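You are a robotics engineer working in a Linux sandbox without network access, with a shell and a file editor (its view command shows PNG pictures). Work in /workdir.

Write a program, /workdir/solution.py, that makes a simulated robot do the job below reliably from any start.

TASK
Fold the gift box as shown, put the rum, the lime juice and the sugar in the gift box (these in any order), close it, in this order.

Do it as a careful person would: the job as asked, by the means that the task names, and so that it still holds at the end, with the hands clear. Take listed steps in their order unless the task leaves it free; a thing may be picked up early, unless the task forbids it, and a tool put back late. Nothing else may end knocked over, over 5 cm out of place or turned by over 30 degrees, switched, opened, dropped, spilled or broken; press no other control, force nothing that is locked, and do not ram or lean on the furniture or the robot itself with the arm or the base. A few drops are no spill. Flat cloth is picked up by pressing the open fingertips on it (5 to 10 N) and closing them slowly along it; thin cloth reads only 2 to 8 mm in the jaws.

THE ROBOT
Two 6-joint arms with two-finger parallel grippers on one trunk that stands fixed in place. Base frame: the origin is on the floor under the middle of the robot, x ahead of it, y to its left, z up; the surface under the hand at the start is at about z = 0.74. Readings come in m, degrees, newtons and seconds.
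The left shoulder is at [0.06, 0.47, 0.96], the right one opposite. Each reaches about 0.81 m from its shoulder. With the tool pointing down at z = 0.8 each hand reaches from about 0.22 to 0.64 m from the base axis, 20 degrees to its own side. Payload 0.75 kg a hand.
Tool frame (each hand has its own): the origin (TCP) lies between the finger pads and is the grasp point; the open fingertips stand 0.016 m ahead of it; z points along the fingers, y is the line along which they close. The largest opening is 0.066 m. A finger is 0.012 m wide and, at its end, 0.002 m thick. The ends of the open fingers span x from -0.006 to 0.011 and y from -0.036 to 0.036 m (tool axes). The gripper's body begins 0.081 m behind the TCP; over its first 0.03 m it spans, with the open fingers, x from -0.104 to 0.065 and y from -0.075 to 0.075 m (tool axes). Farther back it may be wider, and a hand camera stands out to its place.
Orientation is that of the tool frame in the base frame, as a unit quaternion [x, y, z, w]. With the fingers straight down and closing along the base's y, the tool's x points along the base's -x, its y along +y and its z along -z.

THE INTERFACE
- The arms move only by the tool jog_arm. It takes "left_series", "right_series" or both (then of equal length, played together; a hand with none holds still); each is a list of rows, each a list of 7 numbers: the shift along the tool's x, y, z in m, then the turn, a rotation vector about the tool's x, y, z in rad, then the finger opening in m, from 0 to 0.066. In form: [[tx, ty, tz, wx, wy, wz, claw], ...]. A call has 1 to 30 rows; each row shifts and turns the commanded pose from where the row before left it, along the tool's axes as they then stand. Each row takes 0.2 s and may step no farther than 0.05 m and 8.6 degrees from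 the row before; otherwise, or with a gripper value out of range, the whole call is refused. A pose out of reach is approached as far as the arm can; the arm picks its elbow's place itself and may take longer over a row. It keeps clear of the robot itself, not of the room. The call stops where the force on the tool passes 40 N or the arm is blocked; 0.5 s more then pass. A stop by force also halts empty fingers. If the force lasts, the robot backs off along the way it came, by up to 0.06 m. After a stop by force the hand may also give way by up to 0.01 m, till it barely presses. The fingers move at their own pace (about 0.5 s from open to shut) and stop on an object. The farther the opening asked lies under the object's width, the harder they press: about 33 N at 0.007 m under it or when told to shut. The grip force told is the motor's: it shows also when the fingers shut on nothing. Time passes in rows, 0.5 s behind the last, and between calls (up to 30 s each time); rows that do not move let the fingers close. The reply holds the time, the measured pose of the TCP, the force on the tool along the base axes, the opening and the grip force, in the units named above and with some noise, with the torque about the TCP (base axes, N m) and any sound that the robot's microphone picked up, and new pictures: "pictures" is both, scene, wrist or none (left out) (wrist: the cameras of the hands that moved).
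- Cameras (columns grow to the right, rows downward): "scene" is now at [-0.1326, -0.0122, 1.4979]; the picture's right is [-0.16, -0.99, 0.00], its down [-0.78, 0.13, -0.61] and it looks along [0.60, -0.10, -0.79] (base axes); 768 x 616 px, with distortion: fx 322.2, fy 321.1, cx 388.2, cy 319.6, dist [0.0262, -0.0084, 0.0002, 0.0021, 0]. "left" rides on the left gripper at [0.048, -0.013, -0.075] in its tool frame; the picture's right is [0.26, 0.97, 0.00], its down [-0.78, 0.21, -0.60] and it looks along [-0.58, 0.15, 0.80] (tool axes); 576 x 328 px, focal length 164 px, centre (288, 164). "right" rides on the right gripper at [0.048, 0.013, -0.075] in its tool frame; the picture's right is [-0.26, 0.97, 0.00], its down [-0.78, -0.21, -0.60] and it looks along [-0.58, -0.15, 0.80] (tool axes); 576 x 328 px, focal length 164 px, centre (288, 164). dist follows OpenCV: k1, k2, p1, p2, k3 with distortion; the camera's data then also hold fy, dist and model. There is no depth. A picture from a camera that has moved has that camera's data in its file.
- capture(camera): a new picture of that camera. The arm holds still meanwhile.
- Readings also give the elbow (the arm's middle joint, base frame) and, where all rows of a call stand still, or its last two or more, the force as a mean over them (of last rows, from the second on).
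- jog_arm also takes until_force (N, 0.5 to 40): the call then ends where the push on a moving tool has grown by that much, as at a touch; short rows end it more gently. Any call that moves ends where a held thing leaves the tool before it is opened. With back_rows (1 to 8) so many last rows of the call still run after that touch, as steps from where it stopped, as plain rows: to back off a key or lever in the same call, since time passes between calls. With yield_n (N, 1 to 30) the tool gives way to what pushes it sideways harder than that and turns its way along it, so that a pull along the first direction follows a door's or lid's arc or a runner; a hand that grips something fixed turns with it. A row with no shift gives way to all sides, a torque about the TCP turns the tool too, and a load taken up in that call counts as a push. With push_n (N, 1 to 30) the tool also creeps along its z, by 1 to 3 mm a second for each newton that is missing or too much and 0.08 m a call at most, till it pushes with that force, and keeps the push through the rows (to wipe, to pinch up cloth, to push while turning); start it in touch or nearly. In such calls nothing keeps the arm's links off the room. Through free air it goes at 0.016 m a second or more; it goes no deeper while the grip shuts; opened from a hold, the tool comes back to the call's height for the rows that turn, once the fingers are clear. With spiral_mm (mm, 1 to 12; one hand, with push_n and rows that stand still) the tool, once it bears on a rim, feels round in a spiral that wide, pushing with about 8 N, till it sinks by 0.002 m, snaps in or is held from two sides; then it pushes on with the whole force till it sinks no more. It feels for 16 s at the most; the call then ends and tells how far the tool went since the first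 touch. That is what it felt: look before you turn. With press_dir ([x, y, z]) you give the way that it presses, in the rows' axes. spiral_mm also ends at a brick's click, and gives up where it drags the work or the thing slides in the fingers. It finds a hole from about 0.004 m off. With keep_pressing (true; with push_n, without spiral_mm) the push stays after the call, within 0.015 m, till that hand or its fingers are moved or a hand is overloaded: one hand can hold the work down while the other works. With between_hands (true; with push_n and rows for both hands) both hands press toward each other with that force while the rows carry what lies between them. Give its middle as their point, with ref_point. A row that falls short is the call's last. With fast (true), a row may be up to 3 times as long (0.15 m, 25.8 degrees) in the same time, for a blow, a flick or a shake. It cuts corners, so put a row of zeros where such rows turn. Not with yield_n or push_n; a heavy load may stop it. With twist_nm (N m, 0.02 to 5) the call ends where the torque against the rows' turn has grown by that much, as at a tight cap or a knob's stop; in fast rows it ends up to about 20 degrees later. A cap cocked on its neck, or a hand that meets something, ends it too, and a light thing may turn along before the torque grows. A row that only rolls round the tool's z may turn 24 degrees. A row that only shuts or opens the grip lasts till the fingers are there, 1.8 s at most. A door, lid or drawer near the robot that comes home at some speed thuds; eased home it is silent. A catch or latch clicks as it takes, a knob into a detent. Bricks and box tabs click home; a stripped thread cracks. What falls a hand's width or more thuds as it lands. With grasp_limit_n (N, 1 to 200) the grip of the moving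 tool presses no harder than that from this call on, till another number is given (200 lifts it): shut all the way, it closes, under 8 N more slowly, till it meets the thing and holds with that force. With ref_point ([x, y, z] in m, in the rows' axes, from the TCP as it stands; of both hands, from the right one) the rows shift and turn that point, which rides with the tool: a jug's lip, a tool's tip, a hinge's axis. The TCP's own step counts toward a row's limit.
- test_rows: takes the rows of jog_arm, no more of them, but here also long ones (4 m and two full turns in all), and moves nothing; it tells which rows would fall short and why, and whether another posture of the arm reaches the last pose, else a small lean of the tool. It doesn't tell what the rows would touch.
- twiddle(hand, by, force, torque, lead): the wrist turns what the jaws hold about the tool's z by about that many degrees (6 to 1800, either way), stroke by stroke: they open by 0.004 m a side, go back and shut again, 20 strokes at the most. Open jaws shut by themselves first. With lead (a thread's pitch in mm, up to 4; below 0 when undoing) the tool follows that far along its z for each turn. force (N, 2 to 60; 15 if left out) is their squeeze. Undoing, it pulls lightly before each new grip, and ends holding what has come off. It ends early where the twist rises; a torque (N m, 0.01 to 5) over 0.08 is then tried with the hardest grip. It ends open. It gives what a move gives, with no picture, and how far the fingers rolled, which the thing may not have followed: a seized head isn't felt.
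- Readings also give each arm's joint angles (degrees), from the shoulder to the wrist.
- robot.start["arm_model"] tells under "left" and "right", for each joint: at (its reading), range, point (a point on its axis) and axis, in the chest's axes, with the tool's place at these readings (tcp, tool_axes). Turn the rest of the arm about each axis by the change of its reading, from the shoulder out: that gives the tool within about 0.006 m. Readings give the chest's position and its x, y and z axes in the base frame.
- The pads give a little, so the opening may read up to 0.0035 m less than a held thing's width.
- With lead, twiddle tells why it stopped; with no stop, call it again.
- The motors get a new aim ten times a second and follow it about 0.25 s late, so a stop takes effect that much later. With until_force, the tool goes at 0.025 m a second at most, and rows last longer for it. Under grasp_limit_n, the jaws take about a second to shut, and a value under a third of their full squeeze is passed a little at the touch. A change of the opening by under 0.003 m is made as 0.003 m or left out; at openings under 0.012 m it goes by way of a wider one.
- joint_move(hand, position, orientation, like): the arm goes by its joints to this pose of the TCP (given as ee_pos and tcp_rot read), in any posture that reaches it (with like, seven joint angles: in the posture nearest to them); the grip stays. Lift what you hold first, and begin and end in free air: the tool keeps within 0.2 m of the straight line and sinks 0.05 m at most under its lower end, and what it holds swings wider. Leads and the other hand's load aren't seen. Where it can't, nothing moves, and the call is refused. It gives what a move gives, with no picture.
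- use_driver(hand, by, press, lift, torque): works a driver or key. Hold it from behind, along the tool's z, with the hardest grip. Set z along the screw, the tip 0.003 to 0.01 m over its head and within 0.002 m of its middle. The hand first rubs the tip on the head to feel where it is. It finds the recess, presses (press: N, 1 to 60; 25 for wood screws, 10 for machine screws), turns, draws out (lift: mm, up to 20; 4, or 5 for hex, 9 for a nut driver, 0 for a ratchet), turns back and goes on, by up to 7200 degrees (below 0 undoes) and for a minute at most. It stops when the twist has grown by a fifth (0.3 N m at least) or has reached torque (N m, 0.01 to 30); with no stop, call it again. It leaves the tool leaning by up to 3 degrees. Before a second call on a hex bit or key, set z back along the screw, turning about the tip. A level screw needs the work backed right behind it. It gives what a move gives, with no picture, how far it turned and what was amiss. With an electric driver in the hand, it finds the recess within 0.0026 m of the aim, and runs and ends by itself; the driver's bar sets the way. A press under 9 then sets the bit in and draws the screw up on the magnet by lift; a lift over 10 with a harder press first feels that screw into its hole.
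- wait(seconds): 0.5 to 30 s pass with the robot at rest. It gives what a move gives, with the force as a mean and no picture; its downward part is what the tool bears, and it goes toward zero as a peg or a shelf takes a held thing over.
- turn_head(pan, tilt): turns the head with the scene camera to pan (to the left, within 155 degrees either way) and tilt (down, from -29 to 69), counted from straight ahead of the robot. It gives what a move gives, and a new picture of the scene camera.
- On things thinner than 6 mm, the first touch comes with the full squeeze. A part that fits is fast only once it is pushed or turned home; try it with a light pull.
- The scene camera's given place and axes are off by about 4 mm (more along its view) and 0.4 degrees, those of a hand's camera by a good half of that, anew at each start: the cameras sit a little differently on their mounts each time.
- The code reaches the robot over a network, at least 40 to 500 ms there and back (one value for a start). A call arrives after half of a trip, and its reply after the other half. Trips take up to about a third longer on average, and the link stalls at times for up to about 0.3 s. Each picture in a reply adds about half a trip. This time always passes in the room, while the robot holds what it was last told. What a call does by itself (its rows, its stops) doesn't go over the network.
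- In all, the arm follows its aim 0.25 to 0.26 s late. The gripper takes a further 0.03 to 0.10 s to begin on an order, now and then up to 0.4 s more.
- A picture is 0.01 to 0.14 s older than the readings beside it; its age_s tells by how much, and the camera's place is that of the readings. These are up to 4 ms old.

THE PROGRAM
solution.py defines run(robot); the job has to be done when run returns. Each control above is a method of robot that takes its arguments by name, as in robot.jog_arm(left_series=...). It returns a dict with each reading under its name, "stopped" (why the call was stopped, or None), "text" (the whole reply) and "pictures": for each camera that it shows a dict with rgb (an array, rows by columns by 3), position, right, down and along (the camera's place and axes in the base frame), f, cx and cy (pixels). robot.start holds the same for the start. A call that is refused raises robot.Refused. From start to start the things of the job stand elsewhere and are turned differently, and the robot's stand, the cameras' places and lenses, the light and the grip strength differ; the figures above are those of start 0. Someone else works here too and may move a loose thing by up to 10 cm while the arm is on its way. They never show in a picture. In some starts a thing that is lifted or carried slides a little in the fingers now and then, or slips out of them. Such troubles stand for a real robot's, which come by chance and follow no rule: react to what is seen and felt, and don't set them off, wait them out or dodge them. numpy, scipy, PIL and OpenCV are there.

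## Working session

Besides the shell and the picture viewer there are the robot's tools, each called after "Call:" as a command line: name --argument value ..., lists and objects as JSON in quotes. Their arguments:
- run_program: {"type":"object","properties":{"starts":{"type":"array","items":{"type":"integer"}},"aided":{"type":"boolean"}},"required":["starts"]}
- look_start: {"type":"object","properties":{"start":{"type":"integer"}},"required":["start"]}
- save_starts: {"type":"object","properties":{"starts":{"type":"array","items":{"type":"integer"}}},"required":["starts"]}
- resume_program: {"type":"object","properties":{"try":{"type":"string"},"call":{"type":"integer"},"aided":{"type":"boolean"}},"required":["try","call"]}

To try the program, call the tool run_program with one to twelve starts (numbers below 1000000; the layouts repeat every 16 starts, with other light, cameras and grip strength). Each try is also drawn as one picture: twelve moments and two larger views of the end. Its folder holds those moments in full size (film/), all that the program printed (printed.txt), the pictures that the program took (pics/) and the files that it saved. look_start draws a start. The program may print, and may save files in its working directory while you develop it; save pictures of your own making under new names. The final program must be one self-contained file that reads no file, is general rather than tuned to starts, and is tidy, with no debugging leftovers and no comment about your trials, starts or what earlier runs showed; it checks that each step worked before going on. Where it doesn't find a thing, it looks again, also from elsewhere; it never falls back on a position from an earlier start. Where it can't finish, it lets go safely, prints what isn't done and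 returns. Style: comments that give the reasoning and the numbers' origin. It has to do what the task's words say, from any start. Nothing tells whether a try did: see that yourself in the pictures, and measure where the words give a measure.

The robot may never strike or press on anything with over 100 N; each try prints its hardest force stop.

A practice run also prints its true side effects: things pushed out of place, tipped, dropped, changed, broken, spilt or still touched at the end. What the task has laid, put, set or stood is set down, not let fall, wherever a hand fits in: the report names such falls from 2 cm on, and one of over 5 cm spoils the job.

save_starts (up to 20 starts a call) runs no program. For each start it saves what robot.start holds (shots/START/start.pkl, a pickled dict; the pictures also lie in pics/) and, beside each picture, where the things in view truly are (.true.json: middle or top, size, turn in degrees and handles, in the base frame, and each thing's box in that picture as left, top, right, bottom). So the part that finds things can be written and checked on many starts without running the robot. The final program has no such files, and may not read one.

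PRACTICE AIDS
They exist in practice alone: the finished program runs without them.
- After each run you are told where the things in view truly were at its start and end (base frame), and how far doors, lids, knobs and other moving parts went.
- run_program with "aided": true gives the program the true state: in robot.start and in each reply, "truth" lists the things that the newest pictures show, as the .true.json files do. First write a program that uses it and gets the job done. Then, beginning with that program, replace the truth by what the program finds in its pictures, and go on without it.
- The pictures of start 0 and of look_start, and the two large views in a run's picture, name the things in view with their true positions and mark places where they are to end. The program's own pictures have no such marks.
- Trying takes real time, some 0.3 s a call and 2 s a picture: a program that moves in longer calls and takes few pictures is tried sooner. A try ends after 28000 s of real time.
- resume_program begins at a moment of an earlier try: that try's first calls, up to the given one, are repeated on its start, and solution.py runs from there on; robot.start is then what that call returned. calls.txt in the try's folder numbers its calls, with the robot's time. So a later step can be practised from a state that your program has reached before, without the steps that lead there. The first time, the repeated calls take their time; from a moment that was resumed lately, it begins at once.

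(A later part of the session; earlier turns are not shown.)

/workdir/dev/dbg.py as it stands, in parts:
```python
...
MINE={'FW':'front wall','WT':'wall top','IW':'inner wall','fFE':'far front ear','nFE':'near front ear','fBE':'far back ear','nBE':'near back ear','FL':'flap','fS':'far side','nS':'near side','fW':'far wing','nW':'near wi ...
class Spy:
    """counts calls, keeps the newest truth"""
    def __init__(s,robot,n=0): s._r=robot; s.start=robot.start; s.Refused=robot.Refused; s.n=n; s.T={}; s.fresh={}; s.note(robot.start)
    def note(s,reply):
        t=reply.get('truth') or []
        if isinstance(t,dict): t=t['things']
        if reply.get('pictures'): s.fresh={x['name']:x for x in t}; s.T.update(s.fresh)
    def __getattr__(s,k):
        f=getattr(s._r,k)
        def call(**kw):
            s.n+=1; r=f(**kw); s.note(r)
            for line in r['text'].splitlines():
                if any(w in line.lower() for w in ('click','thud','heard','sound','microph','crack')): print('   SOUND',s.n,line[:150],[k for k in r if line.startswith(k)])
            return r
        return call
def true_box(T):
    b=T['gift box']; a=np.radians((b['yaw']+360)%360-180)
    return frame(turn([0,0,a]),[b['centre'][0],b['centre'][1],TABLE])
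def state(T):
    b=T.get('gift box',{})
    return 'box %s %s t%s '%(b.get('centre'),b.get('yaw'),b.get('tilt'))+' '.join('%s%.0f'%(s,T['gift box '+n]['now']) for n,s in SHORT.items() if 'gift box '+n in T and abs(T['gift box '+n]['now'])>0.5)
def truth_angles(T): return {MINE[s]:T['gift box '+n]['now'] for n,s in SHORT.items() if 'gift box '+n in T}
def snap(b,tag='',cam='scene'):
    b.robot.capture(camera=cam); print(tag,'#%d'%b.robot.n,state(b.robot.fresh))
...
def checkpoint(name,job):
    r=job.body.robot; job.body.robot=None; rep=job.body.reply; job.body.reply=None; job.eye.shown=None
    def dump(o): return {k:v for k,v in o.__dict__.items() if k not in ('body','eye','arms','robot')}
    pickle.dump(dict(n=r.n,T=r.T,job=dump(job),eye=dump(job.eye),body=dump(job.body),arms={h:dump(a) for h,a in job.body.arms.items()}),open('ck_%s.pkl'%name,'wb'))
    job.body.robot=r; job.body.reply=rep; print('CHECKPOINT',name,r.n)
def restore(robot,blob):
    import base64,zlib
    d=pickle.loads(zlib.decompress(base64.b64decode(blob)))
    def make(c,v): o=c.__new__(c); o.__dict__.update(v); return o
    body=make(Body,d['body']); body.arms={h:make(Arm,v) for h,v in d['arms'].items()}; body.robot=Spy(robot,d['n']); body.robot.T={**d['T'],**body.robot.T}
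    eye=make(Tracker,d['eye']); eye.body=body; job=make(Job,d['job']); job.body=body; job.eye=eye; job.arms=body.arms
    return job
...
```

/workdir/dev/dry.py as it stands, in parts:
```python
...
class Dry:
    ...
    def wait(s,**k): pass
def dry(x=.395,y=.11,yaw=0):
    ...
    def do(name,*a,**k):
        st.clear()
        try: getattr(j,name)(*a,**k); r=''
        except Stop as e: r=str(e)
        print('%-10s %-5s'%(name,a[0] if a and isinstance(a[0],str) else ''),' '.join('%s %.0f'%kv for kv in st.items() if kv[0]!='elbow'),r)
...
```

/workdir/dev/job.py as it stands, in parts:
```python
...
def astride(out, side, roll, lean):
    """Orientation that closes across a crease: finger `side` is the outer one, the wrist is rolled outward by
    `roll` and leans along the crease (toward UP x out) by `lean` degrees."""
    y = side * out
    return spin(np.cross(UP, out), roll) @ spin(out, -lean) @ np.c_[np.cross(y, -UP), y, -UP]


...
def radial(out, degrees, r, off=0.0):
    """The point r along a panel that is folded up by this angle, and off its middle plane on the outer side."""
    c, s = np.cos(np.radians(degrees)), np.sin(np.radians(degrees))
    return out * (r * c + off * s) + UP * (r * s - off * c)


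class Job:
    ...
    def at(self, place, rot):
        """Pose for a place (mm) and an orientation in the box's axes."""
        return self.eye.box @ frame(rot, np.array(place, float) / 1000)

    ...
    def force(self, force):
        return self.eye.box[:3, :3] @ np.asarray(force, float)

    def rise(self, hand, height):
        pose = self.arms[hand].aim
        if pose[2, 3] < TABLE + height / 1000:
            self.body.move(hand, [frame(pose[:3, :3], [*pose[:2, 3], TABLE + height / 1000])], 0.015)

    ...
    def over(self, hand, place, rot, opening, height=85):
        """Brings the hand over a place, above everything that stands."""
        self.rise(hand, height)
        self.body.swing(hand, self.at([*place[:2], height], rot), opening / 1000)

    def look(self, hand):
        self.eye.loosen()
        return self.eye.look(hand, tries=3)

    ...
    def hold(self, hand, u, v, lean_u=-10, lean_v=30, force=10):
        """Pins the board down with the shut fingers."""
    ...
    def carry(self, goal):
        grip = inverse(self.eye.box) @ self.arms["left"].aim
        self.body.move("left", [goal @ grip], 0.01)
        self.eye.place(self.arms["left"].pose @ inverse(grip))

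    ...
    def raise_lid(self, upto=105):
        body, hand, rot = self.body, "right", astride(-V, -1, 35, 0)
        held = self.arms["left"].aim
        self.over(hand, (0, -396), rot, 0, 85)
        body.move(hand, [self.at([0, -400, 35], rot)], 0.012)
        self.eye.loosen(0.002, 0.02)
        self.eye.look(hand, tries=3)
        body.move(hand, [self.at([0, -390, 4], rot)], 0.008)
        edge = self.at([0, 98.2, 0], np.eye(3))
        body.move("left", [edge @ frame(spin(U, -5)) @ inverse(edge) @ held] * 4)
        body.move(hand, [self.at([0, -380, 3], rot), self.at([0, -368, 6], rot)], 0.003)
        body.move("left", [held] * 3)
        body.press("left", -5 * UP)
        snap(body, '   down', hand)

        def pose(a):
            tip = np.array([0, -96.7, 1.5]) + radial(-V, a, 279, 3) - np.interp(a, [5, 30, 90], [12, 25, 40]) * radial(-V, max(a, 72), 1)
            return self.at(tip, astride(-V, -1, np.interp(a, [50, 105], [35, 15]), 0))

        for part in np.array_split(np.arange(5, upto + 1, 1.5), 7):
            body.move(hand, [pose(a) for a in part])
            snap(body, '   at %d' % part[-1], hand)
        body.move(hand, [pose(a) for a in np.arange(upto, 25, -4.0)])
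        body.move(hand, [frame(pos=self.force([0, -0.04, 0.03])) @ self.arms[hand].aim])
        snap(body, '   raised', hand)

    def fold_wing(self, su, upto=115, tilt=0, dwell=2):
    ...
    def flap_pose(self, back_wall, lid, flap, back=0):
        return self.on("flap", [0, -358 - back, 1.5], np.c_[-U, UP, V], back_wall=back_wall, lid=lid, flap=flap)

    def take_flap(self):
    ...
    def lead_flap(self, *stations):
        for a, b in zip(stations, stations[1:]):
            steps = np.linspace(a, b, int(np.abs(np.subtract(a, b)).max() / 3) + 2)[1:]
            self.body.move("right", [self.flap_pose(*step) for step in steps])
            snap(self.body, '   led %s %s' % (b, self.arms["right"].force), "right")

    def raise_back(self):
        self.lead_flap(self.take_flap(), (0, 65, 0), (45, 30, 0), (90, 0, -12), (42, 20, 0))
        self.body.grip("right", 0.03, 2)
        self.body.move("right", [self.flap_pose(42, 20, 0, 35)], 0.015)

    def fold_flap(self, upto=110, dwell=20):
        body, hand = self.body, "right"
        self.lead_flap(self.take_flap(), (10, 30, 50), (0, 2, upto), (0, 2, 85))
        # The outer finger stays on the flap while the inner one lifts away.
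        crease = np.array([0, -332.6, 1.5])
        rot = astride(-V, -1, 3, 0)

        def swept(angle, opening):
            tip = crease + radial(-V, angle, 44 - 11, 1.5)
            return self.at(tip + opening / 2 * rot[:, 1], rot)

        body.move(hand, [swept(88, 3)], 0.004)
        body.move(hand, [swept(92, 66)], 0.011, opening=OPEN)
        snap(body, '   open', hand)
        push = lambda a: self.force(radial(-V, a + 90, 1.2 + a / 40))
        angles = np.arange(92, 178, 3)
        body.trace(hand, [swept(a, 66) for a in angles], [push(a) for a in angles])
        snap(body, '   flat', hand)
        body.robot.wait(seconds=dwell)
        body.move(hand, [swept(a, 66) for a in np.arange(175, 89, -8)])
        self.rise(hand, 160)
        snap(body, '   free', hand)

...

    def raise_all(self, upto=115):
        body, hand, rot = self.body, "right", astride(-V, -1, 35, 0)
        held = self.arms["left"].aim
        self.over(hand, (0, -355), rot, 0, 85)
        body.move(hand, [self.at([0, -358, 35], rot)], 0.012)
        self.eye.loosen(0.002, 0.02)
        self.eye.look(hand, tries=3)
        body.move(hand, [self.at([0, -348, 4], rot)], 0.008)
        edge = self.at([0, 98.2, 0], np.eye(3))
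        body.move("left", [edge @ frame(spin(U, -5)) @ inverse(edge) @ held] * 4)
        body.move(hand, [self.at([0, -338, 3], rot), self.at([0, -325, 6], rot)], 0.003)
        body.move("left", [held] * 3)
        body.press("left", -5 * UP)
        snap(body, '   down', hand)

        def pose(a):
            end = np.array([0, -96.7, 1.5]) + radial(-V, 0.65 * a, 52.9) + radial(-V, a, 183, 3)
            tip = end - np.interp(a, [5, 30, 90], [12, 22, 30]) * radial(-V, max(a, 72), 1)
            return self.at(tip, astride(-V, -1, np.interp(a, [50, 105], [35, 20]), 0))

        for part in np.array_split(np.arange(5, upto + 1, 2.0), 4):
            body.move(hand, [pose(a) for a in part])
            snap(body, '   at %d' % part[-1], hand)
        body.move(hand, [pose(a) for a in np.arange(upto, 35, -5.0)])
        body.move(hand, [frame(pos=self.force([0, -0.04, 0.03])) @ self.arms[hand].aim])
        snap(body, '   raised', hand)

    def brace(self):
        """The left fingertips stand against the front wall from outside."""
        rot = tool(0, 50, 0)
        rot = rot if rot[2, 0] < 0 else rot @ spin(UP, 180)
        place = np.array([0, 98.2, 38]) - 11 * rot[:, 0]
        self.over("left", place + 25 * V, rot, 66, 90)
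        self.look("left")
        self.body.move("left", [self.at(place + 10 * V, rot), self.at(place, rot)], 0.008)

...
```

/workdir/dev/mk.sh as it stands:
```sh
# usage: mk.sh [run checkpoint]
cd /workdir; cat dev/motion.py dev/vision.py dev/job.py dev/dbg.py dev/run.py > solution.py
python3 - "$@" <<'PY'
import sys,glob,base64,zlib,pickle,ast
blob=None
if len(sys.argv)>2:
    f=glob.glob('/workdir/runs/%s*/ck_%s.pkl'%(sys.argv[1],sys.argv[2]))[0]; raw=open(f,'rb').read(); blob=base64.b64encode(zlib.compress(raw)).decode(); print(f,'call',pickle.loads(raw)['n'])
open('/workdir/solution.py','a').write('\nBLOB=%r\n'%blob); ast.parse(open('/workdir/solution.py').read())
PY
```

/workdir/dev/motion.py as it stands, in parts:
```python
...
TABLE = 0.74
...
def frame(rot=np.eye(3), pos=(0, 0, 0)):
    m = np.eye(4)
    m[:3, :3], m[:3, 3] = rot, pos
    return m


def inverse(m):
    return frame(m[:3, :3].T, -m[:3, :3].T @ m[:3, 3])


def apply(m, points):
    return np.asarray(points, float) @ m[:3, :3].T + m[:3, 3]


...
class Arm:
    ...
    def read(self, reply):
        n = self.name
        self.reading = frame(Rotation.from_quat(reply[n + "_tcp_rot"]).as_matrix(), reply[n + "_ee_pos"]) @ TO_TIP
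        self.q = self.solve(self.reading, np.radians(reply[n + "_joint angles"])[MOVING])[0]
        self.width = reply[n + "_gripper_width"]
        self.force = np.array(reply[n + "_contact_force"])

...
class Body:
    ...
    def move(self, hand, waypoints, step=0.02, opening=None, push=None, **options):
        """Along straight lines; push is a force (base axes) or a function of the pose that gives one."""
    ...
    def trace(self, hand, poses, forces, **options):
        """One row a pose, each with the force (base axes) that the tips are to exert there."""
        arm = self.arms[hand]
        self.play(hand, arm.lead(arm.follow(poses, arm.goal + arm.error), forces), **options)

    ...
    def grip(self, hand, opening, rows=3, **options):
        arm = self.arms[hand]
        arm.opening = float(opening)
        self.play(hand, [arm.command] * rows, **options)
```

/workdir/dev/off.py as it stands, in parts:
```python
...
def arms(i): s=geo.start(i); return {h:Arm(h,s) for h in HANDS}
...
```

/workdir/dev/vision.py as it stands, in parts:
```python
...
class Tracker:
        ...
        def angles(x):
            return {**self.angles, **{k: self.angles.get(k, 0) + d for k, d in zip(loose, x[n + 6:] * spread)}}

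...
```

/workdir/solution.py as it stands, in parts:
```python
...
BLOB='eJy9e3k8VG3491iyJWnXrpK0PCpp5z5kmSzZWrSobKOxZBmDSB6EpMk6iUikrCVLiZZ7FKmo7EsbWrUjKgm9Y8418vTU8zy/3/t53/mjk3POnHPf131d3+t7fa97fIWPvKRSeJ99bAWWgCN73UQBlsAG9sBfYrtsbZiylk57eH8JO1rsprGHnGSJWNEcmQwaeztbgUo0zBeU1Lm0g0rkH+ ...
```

Call:
resume_program --try "057_start9" --call 281 --aided true

```text
start 9: the program ran to its end; ended at 645 s after 56 calls; force stops 0; side effects: kit box front is still touched; kit box inner is still touched; picture: runs/062_start9/film.png
truly, at the start (base frame, m): gift box middle [0.406, 0.096, 0.741], turned 180.0 degrees; rum middle [0.667, 0.404, 0.751], turned 123.0 degrees; gift box inside top [0.405, 0.094, 0.743], turned 180.0 degrees; lime juice middle [0.609, -0.444, 0.75], turned 69.0 degrees; sugar middle [0.325, -0.393, 0.751], turned -136.0 degrees; gift box front wall middle [0.406, 0.219, 0.741], turned to -0.0 degrees (shut 90.0, open 0.0); gift box wall top middle [0.407, 0.249, 0.741], turned to -0.0 degrees (shut 90.0, open 0.0); gift box right front ear middle [0.288, 0.219, 0.741], turned to -0.0 degrees (shut 90.0, open 0.0); gift box inner wall middle [0.407, 0.278, 0.741], turned to -0.0 degrees (shut 90.0, open 0.0); gift box right side middle [0.287, 0.097, 0.741], turned to 0.0 degrees (shut 90.0, open 0.0); gift box left front ear middle [0.524, 0.217, 0.741], turned to -0.0 degrees (shut 90.0, open 0.0); gift box right lid wing middle [0.296, -0.148, 0.741], turned to 0.0 degrees (shut 90.0, open 0.0); gift box left side middle [0.524, 0.095, 0.741], turned to 0.0 degrees (shut 90.0, open 0.0); gift box lid middle [0.404, -0.145, 0.741], turned to 0.0 degrees (shut 90.0, open 0.0); gift box right back ear middle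 [0.287, -0.026, 0.741], turned to 0.0 degrees (shut 90.0, open 0.0); gift box back wall middle [0.405, -0.027, 0.741], turned to -0.0 degrees (shut 90.0, open 0.0)
truly, at the end (base frame, m): gift box middle [0.365, 0.083, 0.742], turned 180.0 degrees; rum middle [0.667, 0.404, 0.751], turned 123.0 degrees; gift box inside top [0.365, 0.081, 0.743], turned 180.0 degrees; lime juice middle [0.609, -0.444, 0.75], turned 69.0 degrees; sugar middle [0.325, -0.393, 0.751], turned -136.0 degrees; gift box inner wall middle [0.365, 0.173, 0.769], turned to 98.1 degrees (shut 90.0, open 0.0); gift box front wall middle [0.365, 0.18, 0.768], turned to 90.0 degrees (shut 90.0, open 0.0); gift box wall top middle [0.365, 0.176, 0.795], turned to 82.4 degrees (shut 90.0, open 0.0); gift box left front ear middle [0.427, 0.176, 0.769], turned to 89.6 degrees (shut 90.0, open 0.0); gift box lid flap middle [0.364, -0.254, 0.825], turned to 1.3 degrees (shut 90.0, open 0.0); gift box left side middle [0.457, 0.083, 0.768], turned to 88.9 degrees (shut 90.0, open 0.0); gift box right side middle [0.273, 0.083, 0.768], turned to 90.0 degrees (shut 90.0, open 0.0); gift box left back ear middle [0.428, -0.004, 0.769], turned to 101.5 degrees (shut 90.0, open 0.0); gift box right back ear middle [0.302, -0.004, 0.769], turned to 101.4 degrees (shut 90.0, open 0.0); gift box lid middle [0.364, -0.15, 0.779], turned to 24.6 degrees (shut 90.0, open 0.0); gift box left lid wing middle [0.472, -0.154, 0.78], turned to 0.1 degrees (shut 90.0, open 0.0)
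truly, parts that move: gift box front wall turns from 90 (shut) to 0 (open) degrees: -0 at the start, -0 to 90.4 on the way, 90 at the end; gift box wall top turns from 90 (shut) to 0 (open) degrees: -0 at the start, -0 to 82.4 on the way, 82.4 at the end; gift box right front ear turns from 90 (shut) to 0 (open) degrees: -0 at the start, -0 to 89.6 on the way, 89.6 at the end; gift box inner wall turns from 90 (shut) to 0 (open) degrees: -0 at the start, -0 to 98.7 on the way, 98.1 at the end; gift box right side turns from 90 (shut) to 0 (open) degrees: 0 at the start, 0 to 90.1 on the way, 90 at the end; gift box left front ear turns from 90 (shut) to 0 (open) degrees: -0 at the start, -0 to 89.9 on the way, 89.6 at the end; gift box right lid wing turns from 90 (shut) to 0 (open) degrees: 0 at the start, 0 to 0.1 on the way, 0.1 at the end; gift box left side turns from 90 (shut) to 0 (open) degrees: 0 at the start, 0 to 88.9 on the way, 88.9 at the end
   front 8.4 [ 1.8 93.2 15.2]
 #291 box [0.364, 0.08, 0.742] -180.0 t0 FW90 WT82 IW99 fBE75 nBE75 fS89 nS90
   look ('right', 87, 120, 1.1, True) err [2.8 3. ] 0.4
   flat [-14.3 -13.8   3. ] #297 box [0.368, 0.079, 0.742] -178.0 t0 FW90 WT82 IW99 fFE90 fBE172 nBE75 fS89 nS90
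   free #299 box [0.368, 0.078, 0.741] -179.0 t0 FW90 WT82 IW99 fFE90 fBE102 nBE75 fS89 nS90
   flat [ 8.8  9.8 -4.7] #306 box [0.366, 0.077, 0.742] -179.0 t0 FW90 WT82 IW99 fBE102 nBE172 fS89 nS90
   free #308 box [0.366, 0.077, 0.742] -179.0 t0 FW90 WT82 IW99 nFE90 fBE102 nBE101 fS89 nS90
 #309 box [0.366, 0.077, 0.742] -179.0 t0 FW90 WT82 IW99 nFE90 fBE102 nBE101 fS89 nS90
CHECKPOINT ears 309
   down #319 box [0.366, 0.083, 0.741] -179.0 t0 FW90 WT82 IW98 fFE90 fBE102 fS89 nS90 LID3
   at 17 #321 box [0.365, 0.083, 0.741] -180.0 t0 FW90 WT82 IW98 fFE90 fBE102 FL1 fS89 nS90 LID9
   at 30 #323 box [0.365, 0.083, 0.741] 180.0 t0 FW90 WT82 IW98 fFE90 fBE102 FL3 fS89 nS90 LID26
   at 42 #325 box [0.365, 0.083, 0.741] 180.0 t0 FW90 WT82 IW98 fBE102 nBE101 FL3 fS89 nS90 LID42
   at 54 #327 box [0.365, 0.083, 0.741] 180.0 t0 FW90 WT82 IW98 fBE102 nBE101 FL3 fS89 nS90 LID51
   at 66 #329 box [0.365, 0.083, 0.742] 180.0 t0 FW90 WT82 IW98 fBE102 nBE101 FL3 fS89 nS90 LID62
   at 78 #331 box [0.365, 0.083, 0.742] 180.0 t1 FW90 WT82 IW98 fBE102 nBE101 FL2 fS89 nS90 LID76
   at 90 #333 box [0.365, 0.083, 0.742] 180.0 t0 FW90 WT82 IW98 fBE102 nBE101 fS89 nS90 LID25 BW-1
   raised #336 box [0.365, 0.083, 0.742] 180.0 t0 FW90 WT82 IW98 fFE90 fBE102 nBE101 FL1 fS89 nS90 LID25
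 #337 box [0.365, 0.083, 0.742] 180.0 t0 FW90 WT82 IW98 fFE90 fBE102 nBE101 FL1 fS89 nS90 LID25
CHECKPOINT raised 337
```

```bash
cd /workdir; python3 - <<'E'
s=open('dev/dbg.py').read()
s=s.replace("""        if reply.get('pictures'): s.fresh={x['name']:x for x in t}; s.T.update(s.fresh)""","""        if reply.get('pictures'):
            s.fresh={x['name']:x for x in t}
            if 'gift box back wall' not in s.fresh and 'gift box lid' in s.fresh:
                b=s.fresh.get('gift box') or s.T['gift box']; p=apply(inverse(true_box({'gift box':b})),s.fresh['gift box lid']['pivot'])*1000
                s.fresh['gift box back wall']={'now':float(np.degrees(np.arctan2(p[2]-1.5,-96.7-p[1])))}
            s.T.update(s.fresh)""")
open('dev/dbg.py','w').write(s)
s=open('dev/job.py').read()
s=s.replace('''np.array([0, -96.7, 1.5]) + radial(-V, a, 279, 3) - np.interp(a, [5, 30, 90], [12, 25, 40])''','''np.array([0, -149.6, 1.5]) + radial(-V, a, 226, 3) - np.interp(a, [5, 30, 90], [12, 20, 25])''')
s=s.replace("np.arange(5, upto + 1, 1.5), 7)","np.arange(5, upto + 1, 2.0), 2)")
a=s.index('    def raise_back('); b=s.index('    def fold_flap(')
s=s[:a]+'''    def raise_back(self, dwell=10):
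        self.lead_flap(self.take_flap(), (5, 60, 0), (30, 50, -5), (45, 45, -10), (62, 35, -15))
        self.body.robot.wait(seconds=dwell)
        self.lead_flap((62, 35, -15), (22, 35, 0))
        self.body.grip("right", 0.03, 2)
        self.body.move("right", [self.flap_pose(22, 35, 0, 35)], 0.015)

'''+s[b:]
a=s.index('    def raise_all('); b=s.index('    def brace(')
s=s[:a]+'''    def behind(self, v, z, roll=45, opening=0):
        """The lower fingertip is at (v, z), with the wrist leaning back."""
        rot = astride(-V, -1, roll, 0)
        return self.at(np.array([0, v, z]) + opening / 2 * rot[:, 1] - 2.5 * rot[:, 0], rot)

    def lift_lid(self, upto=105):
        body, hand = self.body, "right"
        wall, lid = self.eye.angles["back wall"], self.eye.angles["lid"]
        crease = np.array([0, -96.7, 1.5]) + radial(-V, wall, 52.9)
        tip = lambda a: crease + radial(-V, a, 183, 3) - np.interp(a, [5, 30, 90], [14, 22, 30]) * radial(-V, max(a, 62), 1)
        low = tip(wall + lid - 4)
        low[2] = max(low[2], 4)
        self.over(hand, low - 35 * V, astride(-V, -1, 45, 0), 0, 110)
        body.move(hand, [self.behind(low[1] - 30, low[2]), self.behind(*low[1:])], 0.01)
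        snap(body, '   under %s' % low, hand)
        body.move(hand, [self.behind(*tip(a)[1:]) for a in np.arange(wall + lid, upto + 1, 3)])
        snap(body, '   up', hand)
        body.move(hand, [self.behind(*(crease + radial(-V, 85, r, 3))[1:]) for r in (120, 30)], 0.012)
        snap(body, '   down', hand)

    def push_back_wall(self):
        body, hand = self.body, "right"
        tip = lambda a: (np.array([0, -96.7, 1.5]) + radial(-V, a, 52.9, 3) - 11 * radial(-V, max(a, 62), 1))[1:]
        start = self.eye.angles["back wall"]
        body.move(hand, [self.behind(*(tip(start) - [12, 0])), self.behind(*tip(start))], 0.006)
        for part in np.array_split(np.arange(start, 94, 3), 3):
            body.trace(hand, [self.behind(*tip(a)) for a in part], [self.force(radial(-V, max(a, 50) + 90, 1 + a / 25)) for a in part])
            snap(body, '   wall %d %s' % (part[-1], self.arms[hand].force), hand)
        return tip

'''+s[b:]
s=s.replace("place = np.array([0, 98.2, 38]) - 11 * rot[:, 0]","place = np.array([0, 98.2, 42]) + 6 * rot[:, 0]")
open('dev/job.py','w').write(s)
E
cat > /tmp/d.py <<'E'
exec(open('/workdir/dev/dry.py').read())
for x,y in ((.365,.06),):
    print(x,y); j=dry(x,y,0); j.eye.angles={'far side':90,'near side':90,'flap':0,'lid':36,'far wing':0,'near wing':0}
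    j.do('hold','left',0,-25,0,15,14); j.do('raise_back'); j.eye.angles.update({'back wall':20,'lid':33})
    j.do('fold_wing',1,140,20); j.do('fold_wing',-1,140,10); j.do('fold_flap'); j.eye.angles.update({'back wall':15,'lid':-5})
    j.do('lift_lid'); j.do('push_back_wall')
E
python3 /tmp/d.py
cat > dev/run.py <<'E'
def run(robot):
    j=restore(robot,BLOB); b=j.body
    def true(): snap(b); j.eye.angles.update(truth_angles(b.robot.T))
    try:
        b.move('right',[frame(pos=[0,-.05,0])@j.arms['right'].aim]); j.carry(frame(np.eye(3),[.365,.06,TABLE])); b.grip('left',0.04)
        j.rise('left',90); j.look('left'); j.hold('left',0,-25,0,15,14)
        true(); j.raise_back(); true(); checkpoint('back',j)
        for su in (1,-1):
            j.fold_wing(su,140,15+5*su); true(); checkpoint('wing%d'%su,j)
        j.fold_flap(); true(); checkpoint('flap',j)
        j.lift_lid(); j.eye.angles.update(truth_angles(b.robot.T)); j.push_back_wall(); true(); checkpoint('wall',j)
    except Stop as e: print(e); snap(b,'','right'); snap(b)
E
sh dev/mk.sh 059 up
```

```text
0.365 0.06
hold       left  hands 352 table 77 plate 132 -card -424 straight 82 J5 41 limit 26 
raise_back       hands 126 table 120 plate 117 -card -382 straight 56 J5 50 limit 39 
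fold_wing        hands 152 table 165 plate 140 -card -523 straight 64 J5 34 limit 28 
fold_wing        hands 182 table 171 plate 73 -card -339 straight 81 J5 18 limit 33 
fold_flap        hands 125 table 93 plate 130 -card -414 straight 104 J5 39 limit 38 
lift_lid         hands 106 table 34 plate 127 -card -437 straight 105 J5 35 limit 38 
push_back_wall       hands 52 table 18 plate 132 -card -447 straight 104 J5 32 limit 31 
/workdir/runs/059_start9/ck_up.pkl call 310
```

Call:
resume_program --try "059_start9" --call 310 --aided true

```text
start 9: the program ran to its end; ended at 624 s after 23 calls; force stops 1, the hardest at 45 N; side effects: kit box is still touched; kit box flap is still touched; picture: runs/063_start9/film.png
truly, at the start (base frame, m): gift box middle [0.406, 0.096, 0.741], turned 180.0 degrees; rum middle [0.667, 0.404, 0.751], turned 123.0 degrees; gift box inside top [0.405, 0.094, 0.743], turned 180.0 degrees; lime juice middle [0.609, -0.444, 0.75], turned 69.0 degrees; sugar middle [0.325, -0.393, 0.751], turned -136.0 degrees; gift box front wall middle [0.406, 0.219, 0.741], turned to -0.0 degrees (shut 90.0, open 0.0); gift box wall top middle [0.407, 0.249, 0.741], turned to -0.0 degrees (shut 90.0, open 0.0); gift box right front ear middle [0.288, 0.219, 0.741], turned to -0.0 degrees (shut 90.0, open 0.0); gift box inner wall middle [0.407, 0.278, 0.741], turned to -0.0 degrees (shut 90.0, open 0.0); gift box right side middle [0.287, 0.097, 0.741], turned to 0.0 degrees (shut 90.0, open 0.0); gift box left front ear middle [0.524, 0.217, 0.741], turned to -0.0 degrees (shut 90.0, open 0.0); gift box right lid wing middle [0.296, -0.148, 0.741], turned to 0.0 degrees (shut 90.0, open 0.0); gift box left side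 middle [0.524, 0.095, 0.741], turned to 0.0 degrees (shut 90.0, open 0.0); gift box lid middle [0.404, -0.145, 0.741], turned to 0.0 degrees (shut 90.0, open 0.0); gift box right back ear middle [0.287, -0.026, 0.741], turned to 0.0 degrees (shut 90.0, open 0.0); gift box back wall middle [0.405, -0.027, 0.741], turned to -0.0 degrees (shut 90.0, open 0.0)
truly, at the end (base frame, m): gift box middle [0.363, 0.067, 0.742], turned 179.0 degrees; rum middle [0.667, 0.404, 0.751], turned 123.0 degrees; gift box inside top [0.363, 0.065, 0.744], turned 179.0 degrees; lime juice middle [0.609, -0.444, 0.75], turned 69.0 degrees; sugar middle [0.325, -0.393, 0.751], turned -136.0 degrees; gift box lid flap middle [0.362, -0.041, 0.993], turned to -12.2 degrees (shut 90.0, open 0.0); gift box back wall middle [0.362, -0.043, 0.766], turned to 58.4 degrees (shut 90.0, open 0.0); gift box left side middle [0.455, 0.066, 0.769], turned to 88.2 degrees (shut 90.0, open 0.0); gift box right side middle [0.271, 0.068, 0.769], turned to 88.2 degrees (shut 90.0, open 0.0); gift box left back ear middle [0.425, -0.028, 0.771], turned to 86.7 degrees (shut 90.0, open 0.0); gift box right back ear middle [0.299, -0.027, 0.771], turned to 86.7 degrees (shut 90.0, open 0.0); gift box inner wall middle [0.364, 0.157, 0.771], turned to 107.0 degrees (shut 90.0, open 0.0); gift box front wall middle [0.364, 0.164, 0.768], turned to 89.8 degrees (shut 90.0, open 0.0); gift box wall top middle [0.364, 0.161, 0.796], turned to 71.8 degrees (shut 90.0, open 0.0); gift box lid middle [0.362, -0.048, 0.88], turned to 36.9 degrees (shut 90.0, open 0.0); gift box left lid wing middle [0.47, -0.048, 0.883], turned to 0.1 degrees (shut 90.0, open 0.0)
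truly, parts that move: gift box front wall turns from 90 (shut) to 0 (open) degrees: -0 at the start, -0 to 90.1 on the way, 89.8 at the end; gift box wall top turns from 90 (shut) to 0 (open) degrees: -0 at the start, -0 to 81.3 on the way, 71.8 at the end; gift box right front ear turns from 90 (shut) to 0 (open) degrees: -0 at the start, -0 to -0 on the way, -0 at the end; gift box inner wall turns from 90 (shut) to 0 (open) degrees: -0 at the start, -0 to 107 on the way, 107 at the end; gift box right side turns from 90 (shut) to 0 (open) degrees: 0 at the start, 0 to 90 on the way, 88.2 at the end; gift box left front ear turns from 90 (shut) to 0 (open) degrees: -0 at the start, -0 to -0 on the way, -0 at the end; gift box right lid wing turns from 90 (shut) to 0 (open) degrees: 0 at the start, 0 to 0.1 on the way, 0.1 at the end; gift box left side turns from 90 (shut) to 0 (open) degrees: 0 at the start, 0 to 88.9 on the way, 88.2 at the end
   hold [-3.1  1.8 -1. ] [ 7.4 -9.3 23.6]
 #320 box [0.365, 0.063, 0.741] 179.0 t0 FW90 WT81 IW98 fBE75 nBE75 FL1 fS89 nS90 LID36
   flap 1.7
   led (5, 60, 0) [-9.5 -5.  -3.4] #326 box [0.364, 0.064, 0.741] 179.0 t0 FW90 WT81 IW98 fBE75 nBE75 fS89 nS90 LID57 BW8
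   led (30, 50, -5) [ -9.   -8.6 -17.2] #328 box [0.364, 0.064, 0.741] 179.0 t0 FW90 WT80 IW99 fBE76 nBE76 FL-3 fS88 nS88 LID63 BW17
   led (45, 45, -10) [-11.5 -16.9 -23.9] #330 box [0.364, 0.064, 0.744] 179.0 t2 FW90 WT76 IW103 fBE78 nBE78 FL-9 fS88 nS88 LID68 BW22
stopped in row 6 (left hand): the force on the tool passed its limit at 45 N (the readings are from after the stop); the commanded pose is now the measured one
 #332 box [0.363, 0.067, 0.742] 179.0 t1 FW90 WT72 IW107 fBE87 nBE87 FL-12 fS88 nS88 LID35 BW60
 #333 box [0.363, 0.067, 0.742] 179.0 t1 FW90 WT72 IW107 fBE87 nBE87 FL-12 fS88 nS88 LID36 BW59
```

```bash
cd /workdir; cut -c1-170 $(ls -d runs/* | tail -1)/printed.txt | head -14
```

```text
   hold [-3.1  1.8 -1. ] [ 7.4 -9.3 23.6]
 #320 box [0.365, 0.063, 0.741] 179.0 t0 FW90 WT81 IW98 fBE75 nBE75 FL1 fS89 nS90 LID36
   flap 1.7
   led (5, 60, 0) [-9.5 -5.  -3.4] #326 box [0.364, 0.064, 0.741] 179.0 t0 FW90 WT81 IW98 fBE75 nBE75 fS89 nS90 LID57 BW8
   led (30, 50, -5) [ -9.   -8.6 -17.2] #328 box [0.364, 0.064, 0.741] 179.0 t0 FW90 WT80 IW99 fBE76 nBE76 FL-3 fS88 nS88 LID63 BW17
   led (45, 45, -10) [-11.5 -16.9 -23.9] #330 box [0.364, 0.064, 0.744] 179.0 t2 FW90 WT76 IW103 fBE78 nBE78 FL-9 fS88 nS88 LID68 BW22
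stopped in row 6 (left hand): the force on the tool passed its limit at 45 N (the readings are from after the stop); the commanded pose is now the measured one
 #332 box [0.363, 0.067, 0.742] 179.0 t1 FW90 WT72 IW107 fBE87 nBE87 FL-12 fS88 nS88 LID35 BW60
 #333 box [0.363, 0.067, 0.742] 179.0 t1 FW90 WT72 IW107 fBE87 nBE87 FL-12 fS88 nS88 LID36 BW59
```

```bash
cd /workdir; cat > dev/run.py <<'E'
def run(robot):
    j=restore(robot,BLOB); b=j.body
    def true(): snap(b); j.eye.angles.update(truth_angles(b.robot.T))
    try:
        j.raise_lid(100)
        b.move('right',[frame(pos=[0,-.03,0])@j.arms['right'].aim]); j.carry(frame(np.eye(3),[.365,.06,TABLE])); b.grip('left',0.04)
        j.rise('left',90); j.look('left'); j.hold('left',0,-20,0,15,12)
        true(); checkpoint('pinned',j); j.raise_back(); true(); checkpoint('back',j)
        for su in (1,-1):
            j.fold_wing(su,140,15+5*su); true(); checkpoint('wing%d'%su,j)
        j.fold_flap(); true(); checkpoint('flap',j)
        j.lift_lid(); j.eye.angles.update(truth_angles(b.robot.T)); j.push_back_wall(); true(); checkpoint('wall',j)
    except Stop as e: print(e); snap(b,'','right'); snap(b)
E
sed -i "s/    return 'box %s %s t%s '%(b.get('centre'),b.get('yaw'),b.get('tilt'))+' '.join('%s%.0f'%(s,T\['gift box '+n\]\['now'\]) for n,s in SHORT.items() if 'gift box '+n in T and abs(T\['gift box '+n\]\['now'\])>0.5)/    now={s:round(T['gift box '+n]['now']) for n,s in SHORT.items() if 'gift box '+n in T}; now['box']='%s %s t%s'%(b.get('centre'),b.get('yaw'),b.get('tilt')) if b else SAID.get('box')\n    new={k:v for k,v in now.items() if (SAID.get(k)!=v if k=='box' else abs(SAID.get(k,0)-v)>1)}; SAID.update(new); return ' '.join('%s%s'%kv for kv in new.items())/" dev/dbg.py; sed -i 's/^class Spy:/SAID={}\nclass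 Spy:/' dev/dbg.py; grep -n "def state" -A4 dev/dbg.py | cut -c1-100
sh dev/mk.sh 062 ears
```

```text
30:def state(T):
31-    b=T.get('gift box',{})
32-    now={s:round(T['gift box '+n]['now']) for n,s in SHORT.items() if 'gift box '+n in T}; now['b
33-    new={k:v for k,v in now.items() if (SAID.get(k)!=v if k=='box' else abs(SAID.get(k,0)-v)>1)};
34-def truth_angles(T): return {MINE[s]:T['gift box '+n]['now'] for n,s in SHORT.items() if 'gift bo
/workdir/runs/062_start9/ck_ears.pkl call 309
```

Call:
resume_program --try "062_start9" --call 309 --aided true

```text
start 9: the program ran to its end; ended at 798 s after 95 calls; force stops 1, the hardest at 48 N; side effects: kit box is still touched; kit box lid is still touched; kit sugar is still touched; picture: runs/064_start9/film.png
truly, at the start (base frame, m): gift box middle [0.406, 0.096, 0.741], turned 180.0 degrees; rum middle [0.667, 0.404, 0.751], turned 123.0 degrees; gift box inside top [0.405, 0.094, 0.743], turned 180.0 degrees; lime juice middle [0.609, -0.444, 0.75], turned 69.0 degrees; sugar middle [0.325, -0.393, 0.751], turned -136.0 degrees; gift box front wall middle [0.406, 0.219, 0.741], turned to -0.0 degrees (shut 90.0, open 0.0); gift box wall top middle [0.407, 0.249, 0.741], turned to -0.0 degrees (shut 90.0, open 0.0); gift box right front ear middle [0.288, 0.219, 0.741], turned to -0.0 degrees (shut 90.0, open 0.0); gift box inner wall middle [0.407, 0.278, 0.741], turned to -0.0 degrees (shut 90.0, open 0.0); gift box right side middle [0.287, 0.097, 0.741], turned to 0.0 degrees (shut 90.0, open 0.0); gift box left front ear middle [0.524, 0.217, 0.741], turned to -0.0 degrees (shut 90.0, open 0.0); gift box right lid wing middle [0.296, -0.148, 0.741], turned to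 0.0 degrees (shut 90.0, open 0.0); gift box left side middle [0.524, 0.095, 0.741], turned to 0.0 degrees (shut 90.0, open 0.0); gift box lid middle [0.404, -0.145, 0.741], turned to 0.0 degrees (shut 90.0, open 0.0); gift box right back ear middle [0.287, -0.026, 0.741], turned to 0.0 degrees (shut 90.0, open 0.0); gift box back wall middle [0.405, -0.027, 0.741], turned to -0.0 degrees (shut 90.0, open 0.0)
truly, at the end (base frame, m): gift box middle [0.362, 0.066, 0.741], turned -180.0 degrees; rum middle [0.667, 0.404, 0.751], turned 123.0 degrees; gift box inside top [0.362, 0.065, 0.743], turned -180.0 degrees; lime juice middle [0.609, -0.444, 0.75], turned 69.0 degrees; sugar middle [0.331, -0.37, 0.751], turned -138.0 degrees; gift box lid flap middle [0.363, -0.259, 0.774], turned to 103.7 degrees (shut 90.0, open 0.0); gift box left side middle [0.454, 0.067, 0.768], turned to 88.8 degrees (shut 90.0, open 0.0); gift box right side middle [0.27, 0.066, 0.768], turned to 89.9 degrees (shut 90.0, open 0.0); gift box left back ear middle [0.425, -0.021, 0.769], turned to 101.4 degrees (shut 90.0, open 0.0); gift box right back ear middle [0.299, -0.021, 0.768], turned to 101.2 degrees (shut 90.0, open 0.0); gift box inner wall middle [0.361, 0.156, 0.769], turned to 97.5 degrees (shut 90.0, open 0.0); gift box lid middle [0.363, -0.175, 0.748], turned to 2.7 degrees (shut 90.0, open 0.0); gift box front wall middle [0.361, 0.163, 0.768], turned to 89.5 degrees (shut 90.0, open 0.0); gift box back wall middle [0.362, -0.057, 0.742], turned to 0.7 degrees (shut 90.0, open 0.0); gift box wall top middle [0.361, 0.16, 0.795], turned to 81.6 degrees (shut 90.0, open 0.0); gift box left lid wing middle [0.455, -0.177, 0.768], turned to 74.0 degrees (shut 90.0,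 open 0.0)
truly, parts that move: gift box front wall turns from 90 (shut) to 0 (open) degrees: -0 at the start, -0 to 90.3 on the way, 89.5 at the end; gift box wall top turns from 90 (shut) to 0 (open) degrees: -0 at the start, -0 to 82.1 on the way, 81.6 at the end; gift box right front ear turns from 90 (shut) to 0 (open) degrees: -0 at the start, -0 to 89.6 on the way, 89.6 at the end; gift box inner wall turns from 90 (shut) to 0 (open) degrees: -0 at the start, -0 to 98.7 on the way, 97.5 at the end; gift box right side turns from 90 (shut) to 0 (open) degrees: 0 at the start, 0 to 90.1 on the way, 89.9 at the end; gift box left front ear turns from 90 (shut) to 0 (open) degrees: -0 at the start, -0 to 89.9 on the way, 89.6 at the end; gift box right lid wing turns from 90 (shut) to 0 (open) degrees: 0 at the start, -0.1 to 138.3 on the way, 75.3 at the end; gift box left side turns from 90 (shut) to 0 (open) degrees: 0 at the start, 0 to 88.9 on the way, 88.8 at the end
   down #319 FW90 WT82 IW98 fFE90 fBE102 fS89 nS90 LID3 BW2 box[0.366, 0.083, 0.741] -179.0 t0
   at 51 #321 nBE101 FL3 LID44 BW6 box[0.366, 0.084, 0.741] -180.0 t0
   at 99 #323 LID89 BW9
   raised #326 FL1 LID34 BW-1
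   hold [-2.7  2.9 -0.9] [  8.2 -10.6  22.3]
 #336 box[0.363, 0.062, 0.741] 179.0 t0
CHECKPOINT pinned 336
   flap 1.7
   led (5, 60, 0) [-8.1 -5.2 -4.2] #342 LID57 BW8 box[0.362, 0.062, 0.741] 179.0 t0
   led (30, 50, -5) [-9.6 -8.  -7.5] #344 FL-4 LID53 BW27
   led (45, 45, -10) [ -8.5 -11.5  -8.8] #346 FL-8 LID46 BW43 box[0.362, 0.063, 0.741] 179.0 t0
   led (62, 35, -15) [ -9.8 -16.9 -10.8] #348 FL-13 LID39 BW58
   led (22, 35, 0) [ 6.   6.6 -1. ] #351 FL-2 LID29 BW28
 #354 BW25 box[0.361, 0.063, 0.741] 179.0 t0
CHECKPOINT back 354
   wing 1.7
   rolled #361 fW138 LID27 BW27 box[0.361, 0.064, 0.741] 179.0 t0
   free #365 fW74 BW25
 #366 
CHECKPOINT wing1 366
   wing 2.0
   rolled #373 FL-13 nW138 LID23 BW28
   free #377 FL-1 nW75 LID27 BW26
 #378 
CHECKPOINT wing-1 378
   flap 1.7
   led (10, 30, 50) [-8.9 -6.6  0.2] #384 FL45 LID37 BW6
   led (0, 2, 110) [ -8.5 -10.    3.5] #386 FL110 LID2 BW0 box[0.361, 0.064, 0.741] 180.0 t0
   led (0, 2, 85) [9.1 3.2 0.6] #388 FL85
   open #391 FL83 LID5
   flat #393 FL172 LID0
   free #397 FL104 LID2 box[0.361, 0.065, 0.741] 180.0 t0
 #398 
CHECKPOINT flap 398
   under [   0.  -325.9    4. ] #401 
stopped in row 2 (right hand): the force on the tool passed its limit at 48 N (the readings are from after the stop); the commanded pose is now the measured one
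 #403 box[0.362, 0.066, 0.741] -180.0 t0
 #404
```

```bash
cd /workdir; python3 - <<'E'
s=open('dev/job.py').read()
s=s.replace("(10, 30, 50), (0, 2, upto), (0, 2, 85))","(27, 5, 50), (29, -33, upto), (29, -33, 90))")
s=s.replace("crease = np.array([0, -332.6, 1.5])\n        rot = astride(-V, -1, 3, 0)","crease = np.array([0, -326, 1.5])\n        rot = astride(-V, -1, 12, 0)")
s=s.replace("body.move(hand, [swept(88, 3)], 0.004)","body.move(hand, [swept(85, 3)], 0.004)").replace("np.arange(92, 178, 3)","np.arange(92, 171, 3)").replace("np.arange(175, 89, -8)","np.arange(165, 84, -8)")
s=s.replace("radial(-V, max(a, 62), 1)\n        low","radial(-V, max(a, 72), 1)\n        low")
s=s.replace("astride(-V, -1, 45, 0), 0, 110)\n        body.move(hand, [self.behind(low[1] - 30, low[2]), self.behind(*low[1:])], 0.01)","astride(-V, -1, 35, 0), 0, 110)\n        body.move(hand, [self.behind(low[1] - 30, low[2], 35), self.behind(*low[1:], 35)], 0.01)")
s=s.replace("[self.behind(*tip(a)[1:]) for a in np.arange(wall + lid, upto + 1, 3)]","[self.behind(*tip(a)[1:], 35) for a in np.arange(wall + lid, upto + 1, 3)]")
open('dev/job.py','w').write(s)
E
cat > dev/run.py <<'E'
def run(robot):
    j=restore(robot,BLOB); b=j.body
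    def true(): snap(b); j.eye.angles.update(truth_angles(b.robot.T))
    try:
        true(); j.fold_flap(); true(); checkpoint('flap',j)
        j.lift_lid(); j.eye.angles.update(truth_angles(b.robot.T)); tip=j.push_back_wall(); true(); checkpoint('wall',j)
        b.robot.wait(seconds=20); b.move('right',[j.behind(*tip(a)) for a in np.arange(90,29,-6)]+[j.behind(-220,40)]); true(); checkpoint('open',j)
    except Stop as e: print(e); snap(b,'','right'); snap(b)
E
sh dev/mk.sh 064 wing-1
```

```text
/workdir/runs/064_start9/ck_wing-1.pkl call 378
```

Call:
resume_program --try "064_start9" --call 378 --aided true

```text
start 9: the program ran to its end; ended at 760 s after 17 calls; force stops 1, the hardest at 40 N; side effects: kit box is still touched; kit box flap is still touched; picture: runs/065_start9/film.png
truly, at the start (base frame, m): gift box middle [0.406, 0.096, 0.741], turned 180.0 degrees; rum middle [0.667, 0.404, 0.751], turned 123.0 degrees; gift box inside top [0.405, 0.094, 0.743], turned 180.0 degrees; lime juice middle [0.609, -0.444, 0.75], turned 69.0 degrees; sugar middle [0.325, -0.393, 0.751], turned -136.0 degrees; gift box front wall middle [0.406, 0.219, 0.741], turned to -0.0 degrees (shut 90.0, open 0.0); gift box wall top middle [0.407, 0.249, 0.741], turned to -0.0 degrees (shut 90.0, open 0.0); gift box right front ear middle [0.288, 0.219, 0.741], turned to -0.0 degrees (shut 90.0, open 0.0); gift box inner wall middle [0.407, 0.278, 0.741], turned to -0.0 degrees (shut 90.0, open 0.0); gift box right side middle [0.287, 0.097, 0.741], turned to 0.0 degrees (shut 90.0, open 0.0); gift box left front ear middle [0.524, 0.217, 0.741], turned to -0.0 degrees (shut 90.0, open 0.0); gift box right lid wing middle [0.296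, -0.148, 0.741], turned to 0.0 degrees (shut 90.0, open 0.0); gift box left side middle [0.524, 0.095, 0.741], turned to 0.0 degrees (shut 90.0, open 0.0); gift box lid middle [0.404, -0.145, 0.741], turned to 0.0 degrees (shut 90.0, open 0.0); gift box right back ear middle [0.287, -0.026, 0.741], turned to 0.0 degrees (shut 90.0, open 0.0); gift box back wall middle [0.405, -0.027, 0.741], turned to -0.0 degrees (shut 90.0, open 0.0)
truly, at the end (base frame, m): gift box middle [0.363, 0.071, 0.741], turned -180.0 degrees; rum middle [0.667, 0.404, 0.751], turned 123.0 degrees; gift box inside top [0.363, 0.069, 0.743], turned -180.0 degrees; lime juice middle [0.609, -0.444, 0.75], turned 69.0 degrees; sugar middle [0.325, -0.393, 0.751], turned -136.0 degrees; gift box lid flap middle [0.365, -0.256, 0.763], turned to 105.1 degrees (shut 90.0, open 0.0); gift box lid middle [0.364, -0.17, 0.741], turned to -0.0 degrees (shut 90.0, open 0.0); gift box left side middle [0.455, 0.071, 0.768], turned to 88.8 degrees (shut 90.0, open 0.0); gift box right side middle [0.272, 0.071, 0.768], turned to 89.9 degrees (shut 90.0, open 0.0); gift box left back ear middle [0.427, -0.016, 0.769], turned to 101.4 degrees (shut 90.0, open 0.0); gift box right back ear middle [0.301, -0.017, 0.768], turned to 101.2 degrees (shut 90.0, open 0.0); gift box inner wall middle [0.363, 0.161, 0.769], turned to 97.5 degrees (shut 90.0, open 0.0); gift box right lid wing middle [0.272, -0.174, 0.762], turned to 75.4 degrees (shut 90.0, open 0.0); gift box left lid wing middle [0.457, -0.174, 0.762], turned to 74.1 degrees (shut 90.0, open 0.0); gift box back wall middle [0.364, -0.052, 0.741], turned to 0.0 degrees (shut 90.0, open 0.0); gift box front wall middle [0.363, 0.168, 0.768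], turned to 89.5 degrees (shut 90.0, open 0.0)
truly, parts that move: gift box front wall turns from 90 (shut) to 0 (open) degrees: -0 at the start, -0 to 90.3 on the way, 89.5 at the end; gift box wall top turns from 90 (shut) to 0 (open) degrees: -0 at the start, -0 to 82.1 on the way, 81.6 at the end; gift box right front ear turns from 90 (shut) to 0 (open) degrees: -0 at the start, -0 to 89.9 on the way, 89.6 at the end; gift box inner wall turns from 90 (shut) to 0 (open) degrees: -0 at the start, -0 to 98.7 on the way, 97.5 at the end; gift box right side turns from 90 (shut) to 0 (open) degrees: 0 at the start, 0 to 90 on the way, 89.9 at the end; gift box left front ear turns from 90 (shut) to 0 (open) degrees: -0 at the start, -0 to 89.6 on the way, 89.6 at the end; gift box right lid wing turns from 90 (shut) to 0 (open) degrees: 0 at the start, -0.1 to 138.3 on the way, 75.4 at the end; gift box left side turns from 90 (shut) to 0 (open) degrees: 0 at the start, 0 to 88.9 on the way, 88.8 at the end
 #379 FW90 WT82 IW98 nFE90 fBE102 nBE101 fS89 nS90 nW75 BW26 box[0.361, 0.064, 0.741] 179.0 t0
   flap 1.7
   led (27, 5, 50) [-11.4  -4.1  -0.2] #385 fFE90 FL42 LID23 BW14
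   led (29, -33, 110) [-12.1 -14.7   3.5] #387 FL103 LID5 BW0 box[0.361, 0.064, 0.741] 180.0 t0
   led (29, -33, 90) [ 8.4 -5.9 -0.3] #389 FL85 box[0.361, 0.065, 0.741] 180.0 t0
   open #392 FL72 LID9
stopped in row 14 (right hand): the force on the tool passed its limit at 40 N (the readings are from after the stop); the commanded pose is now the measured one
 #394 FL106 fW74 LID0 box[0.363, 0.071, 0.741] -180.0 t0
 #395
```

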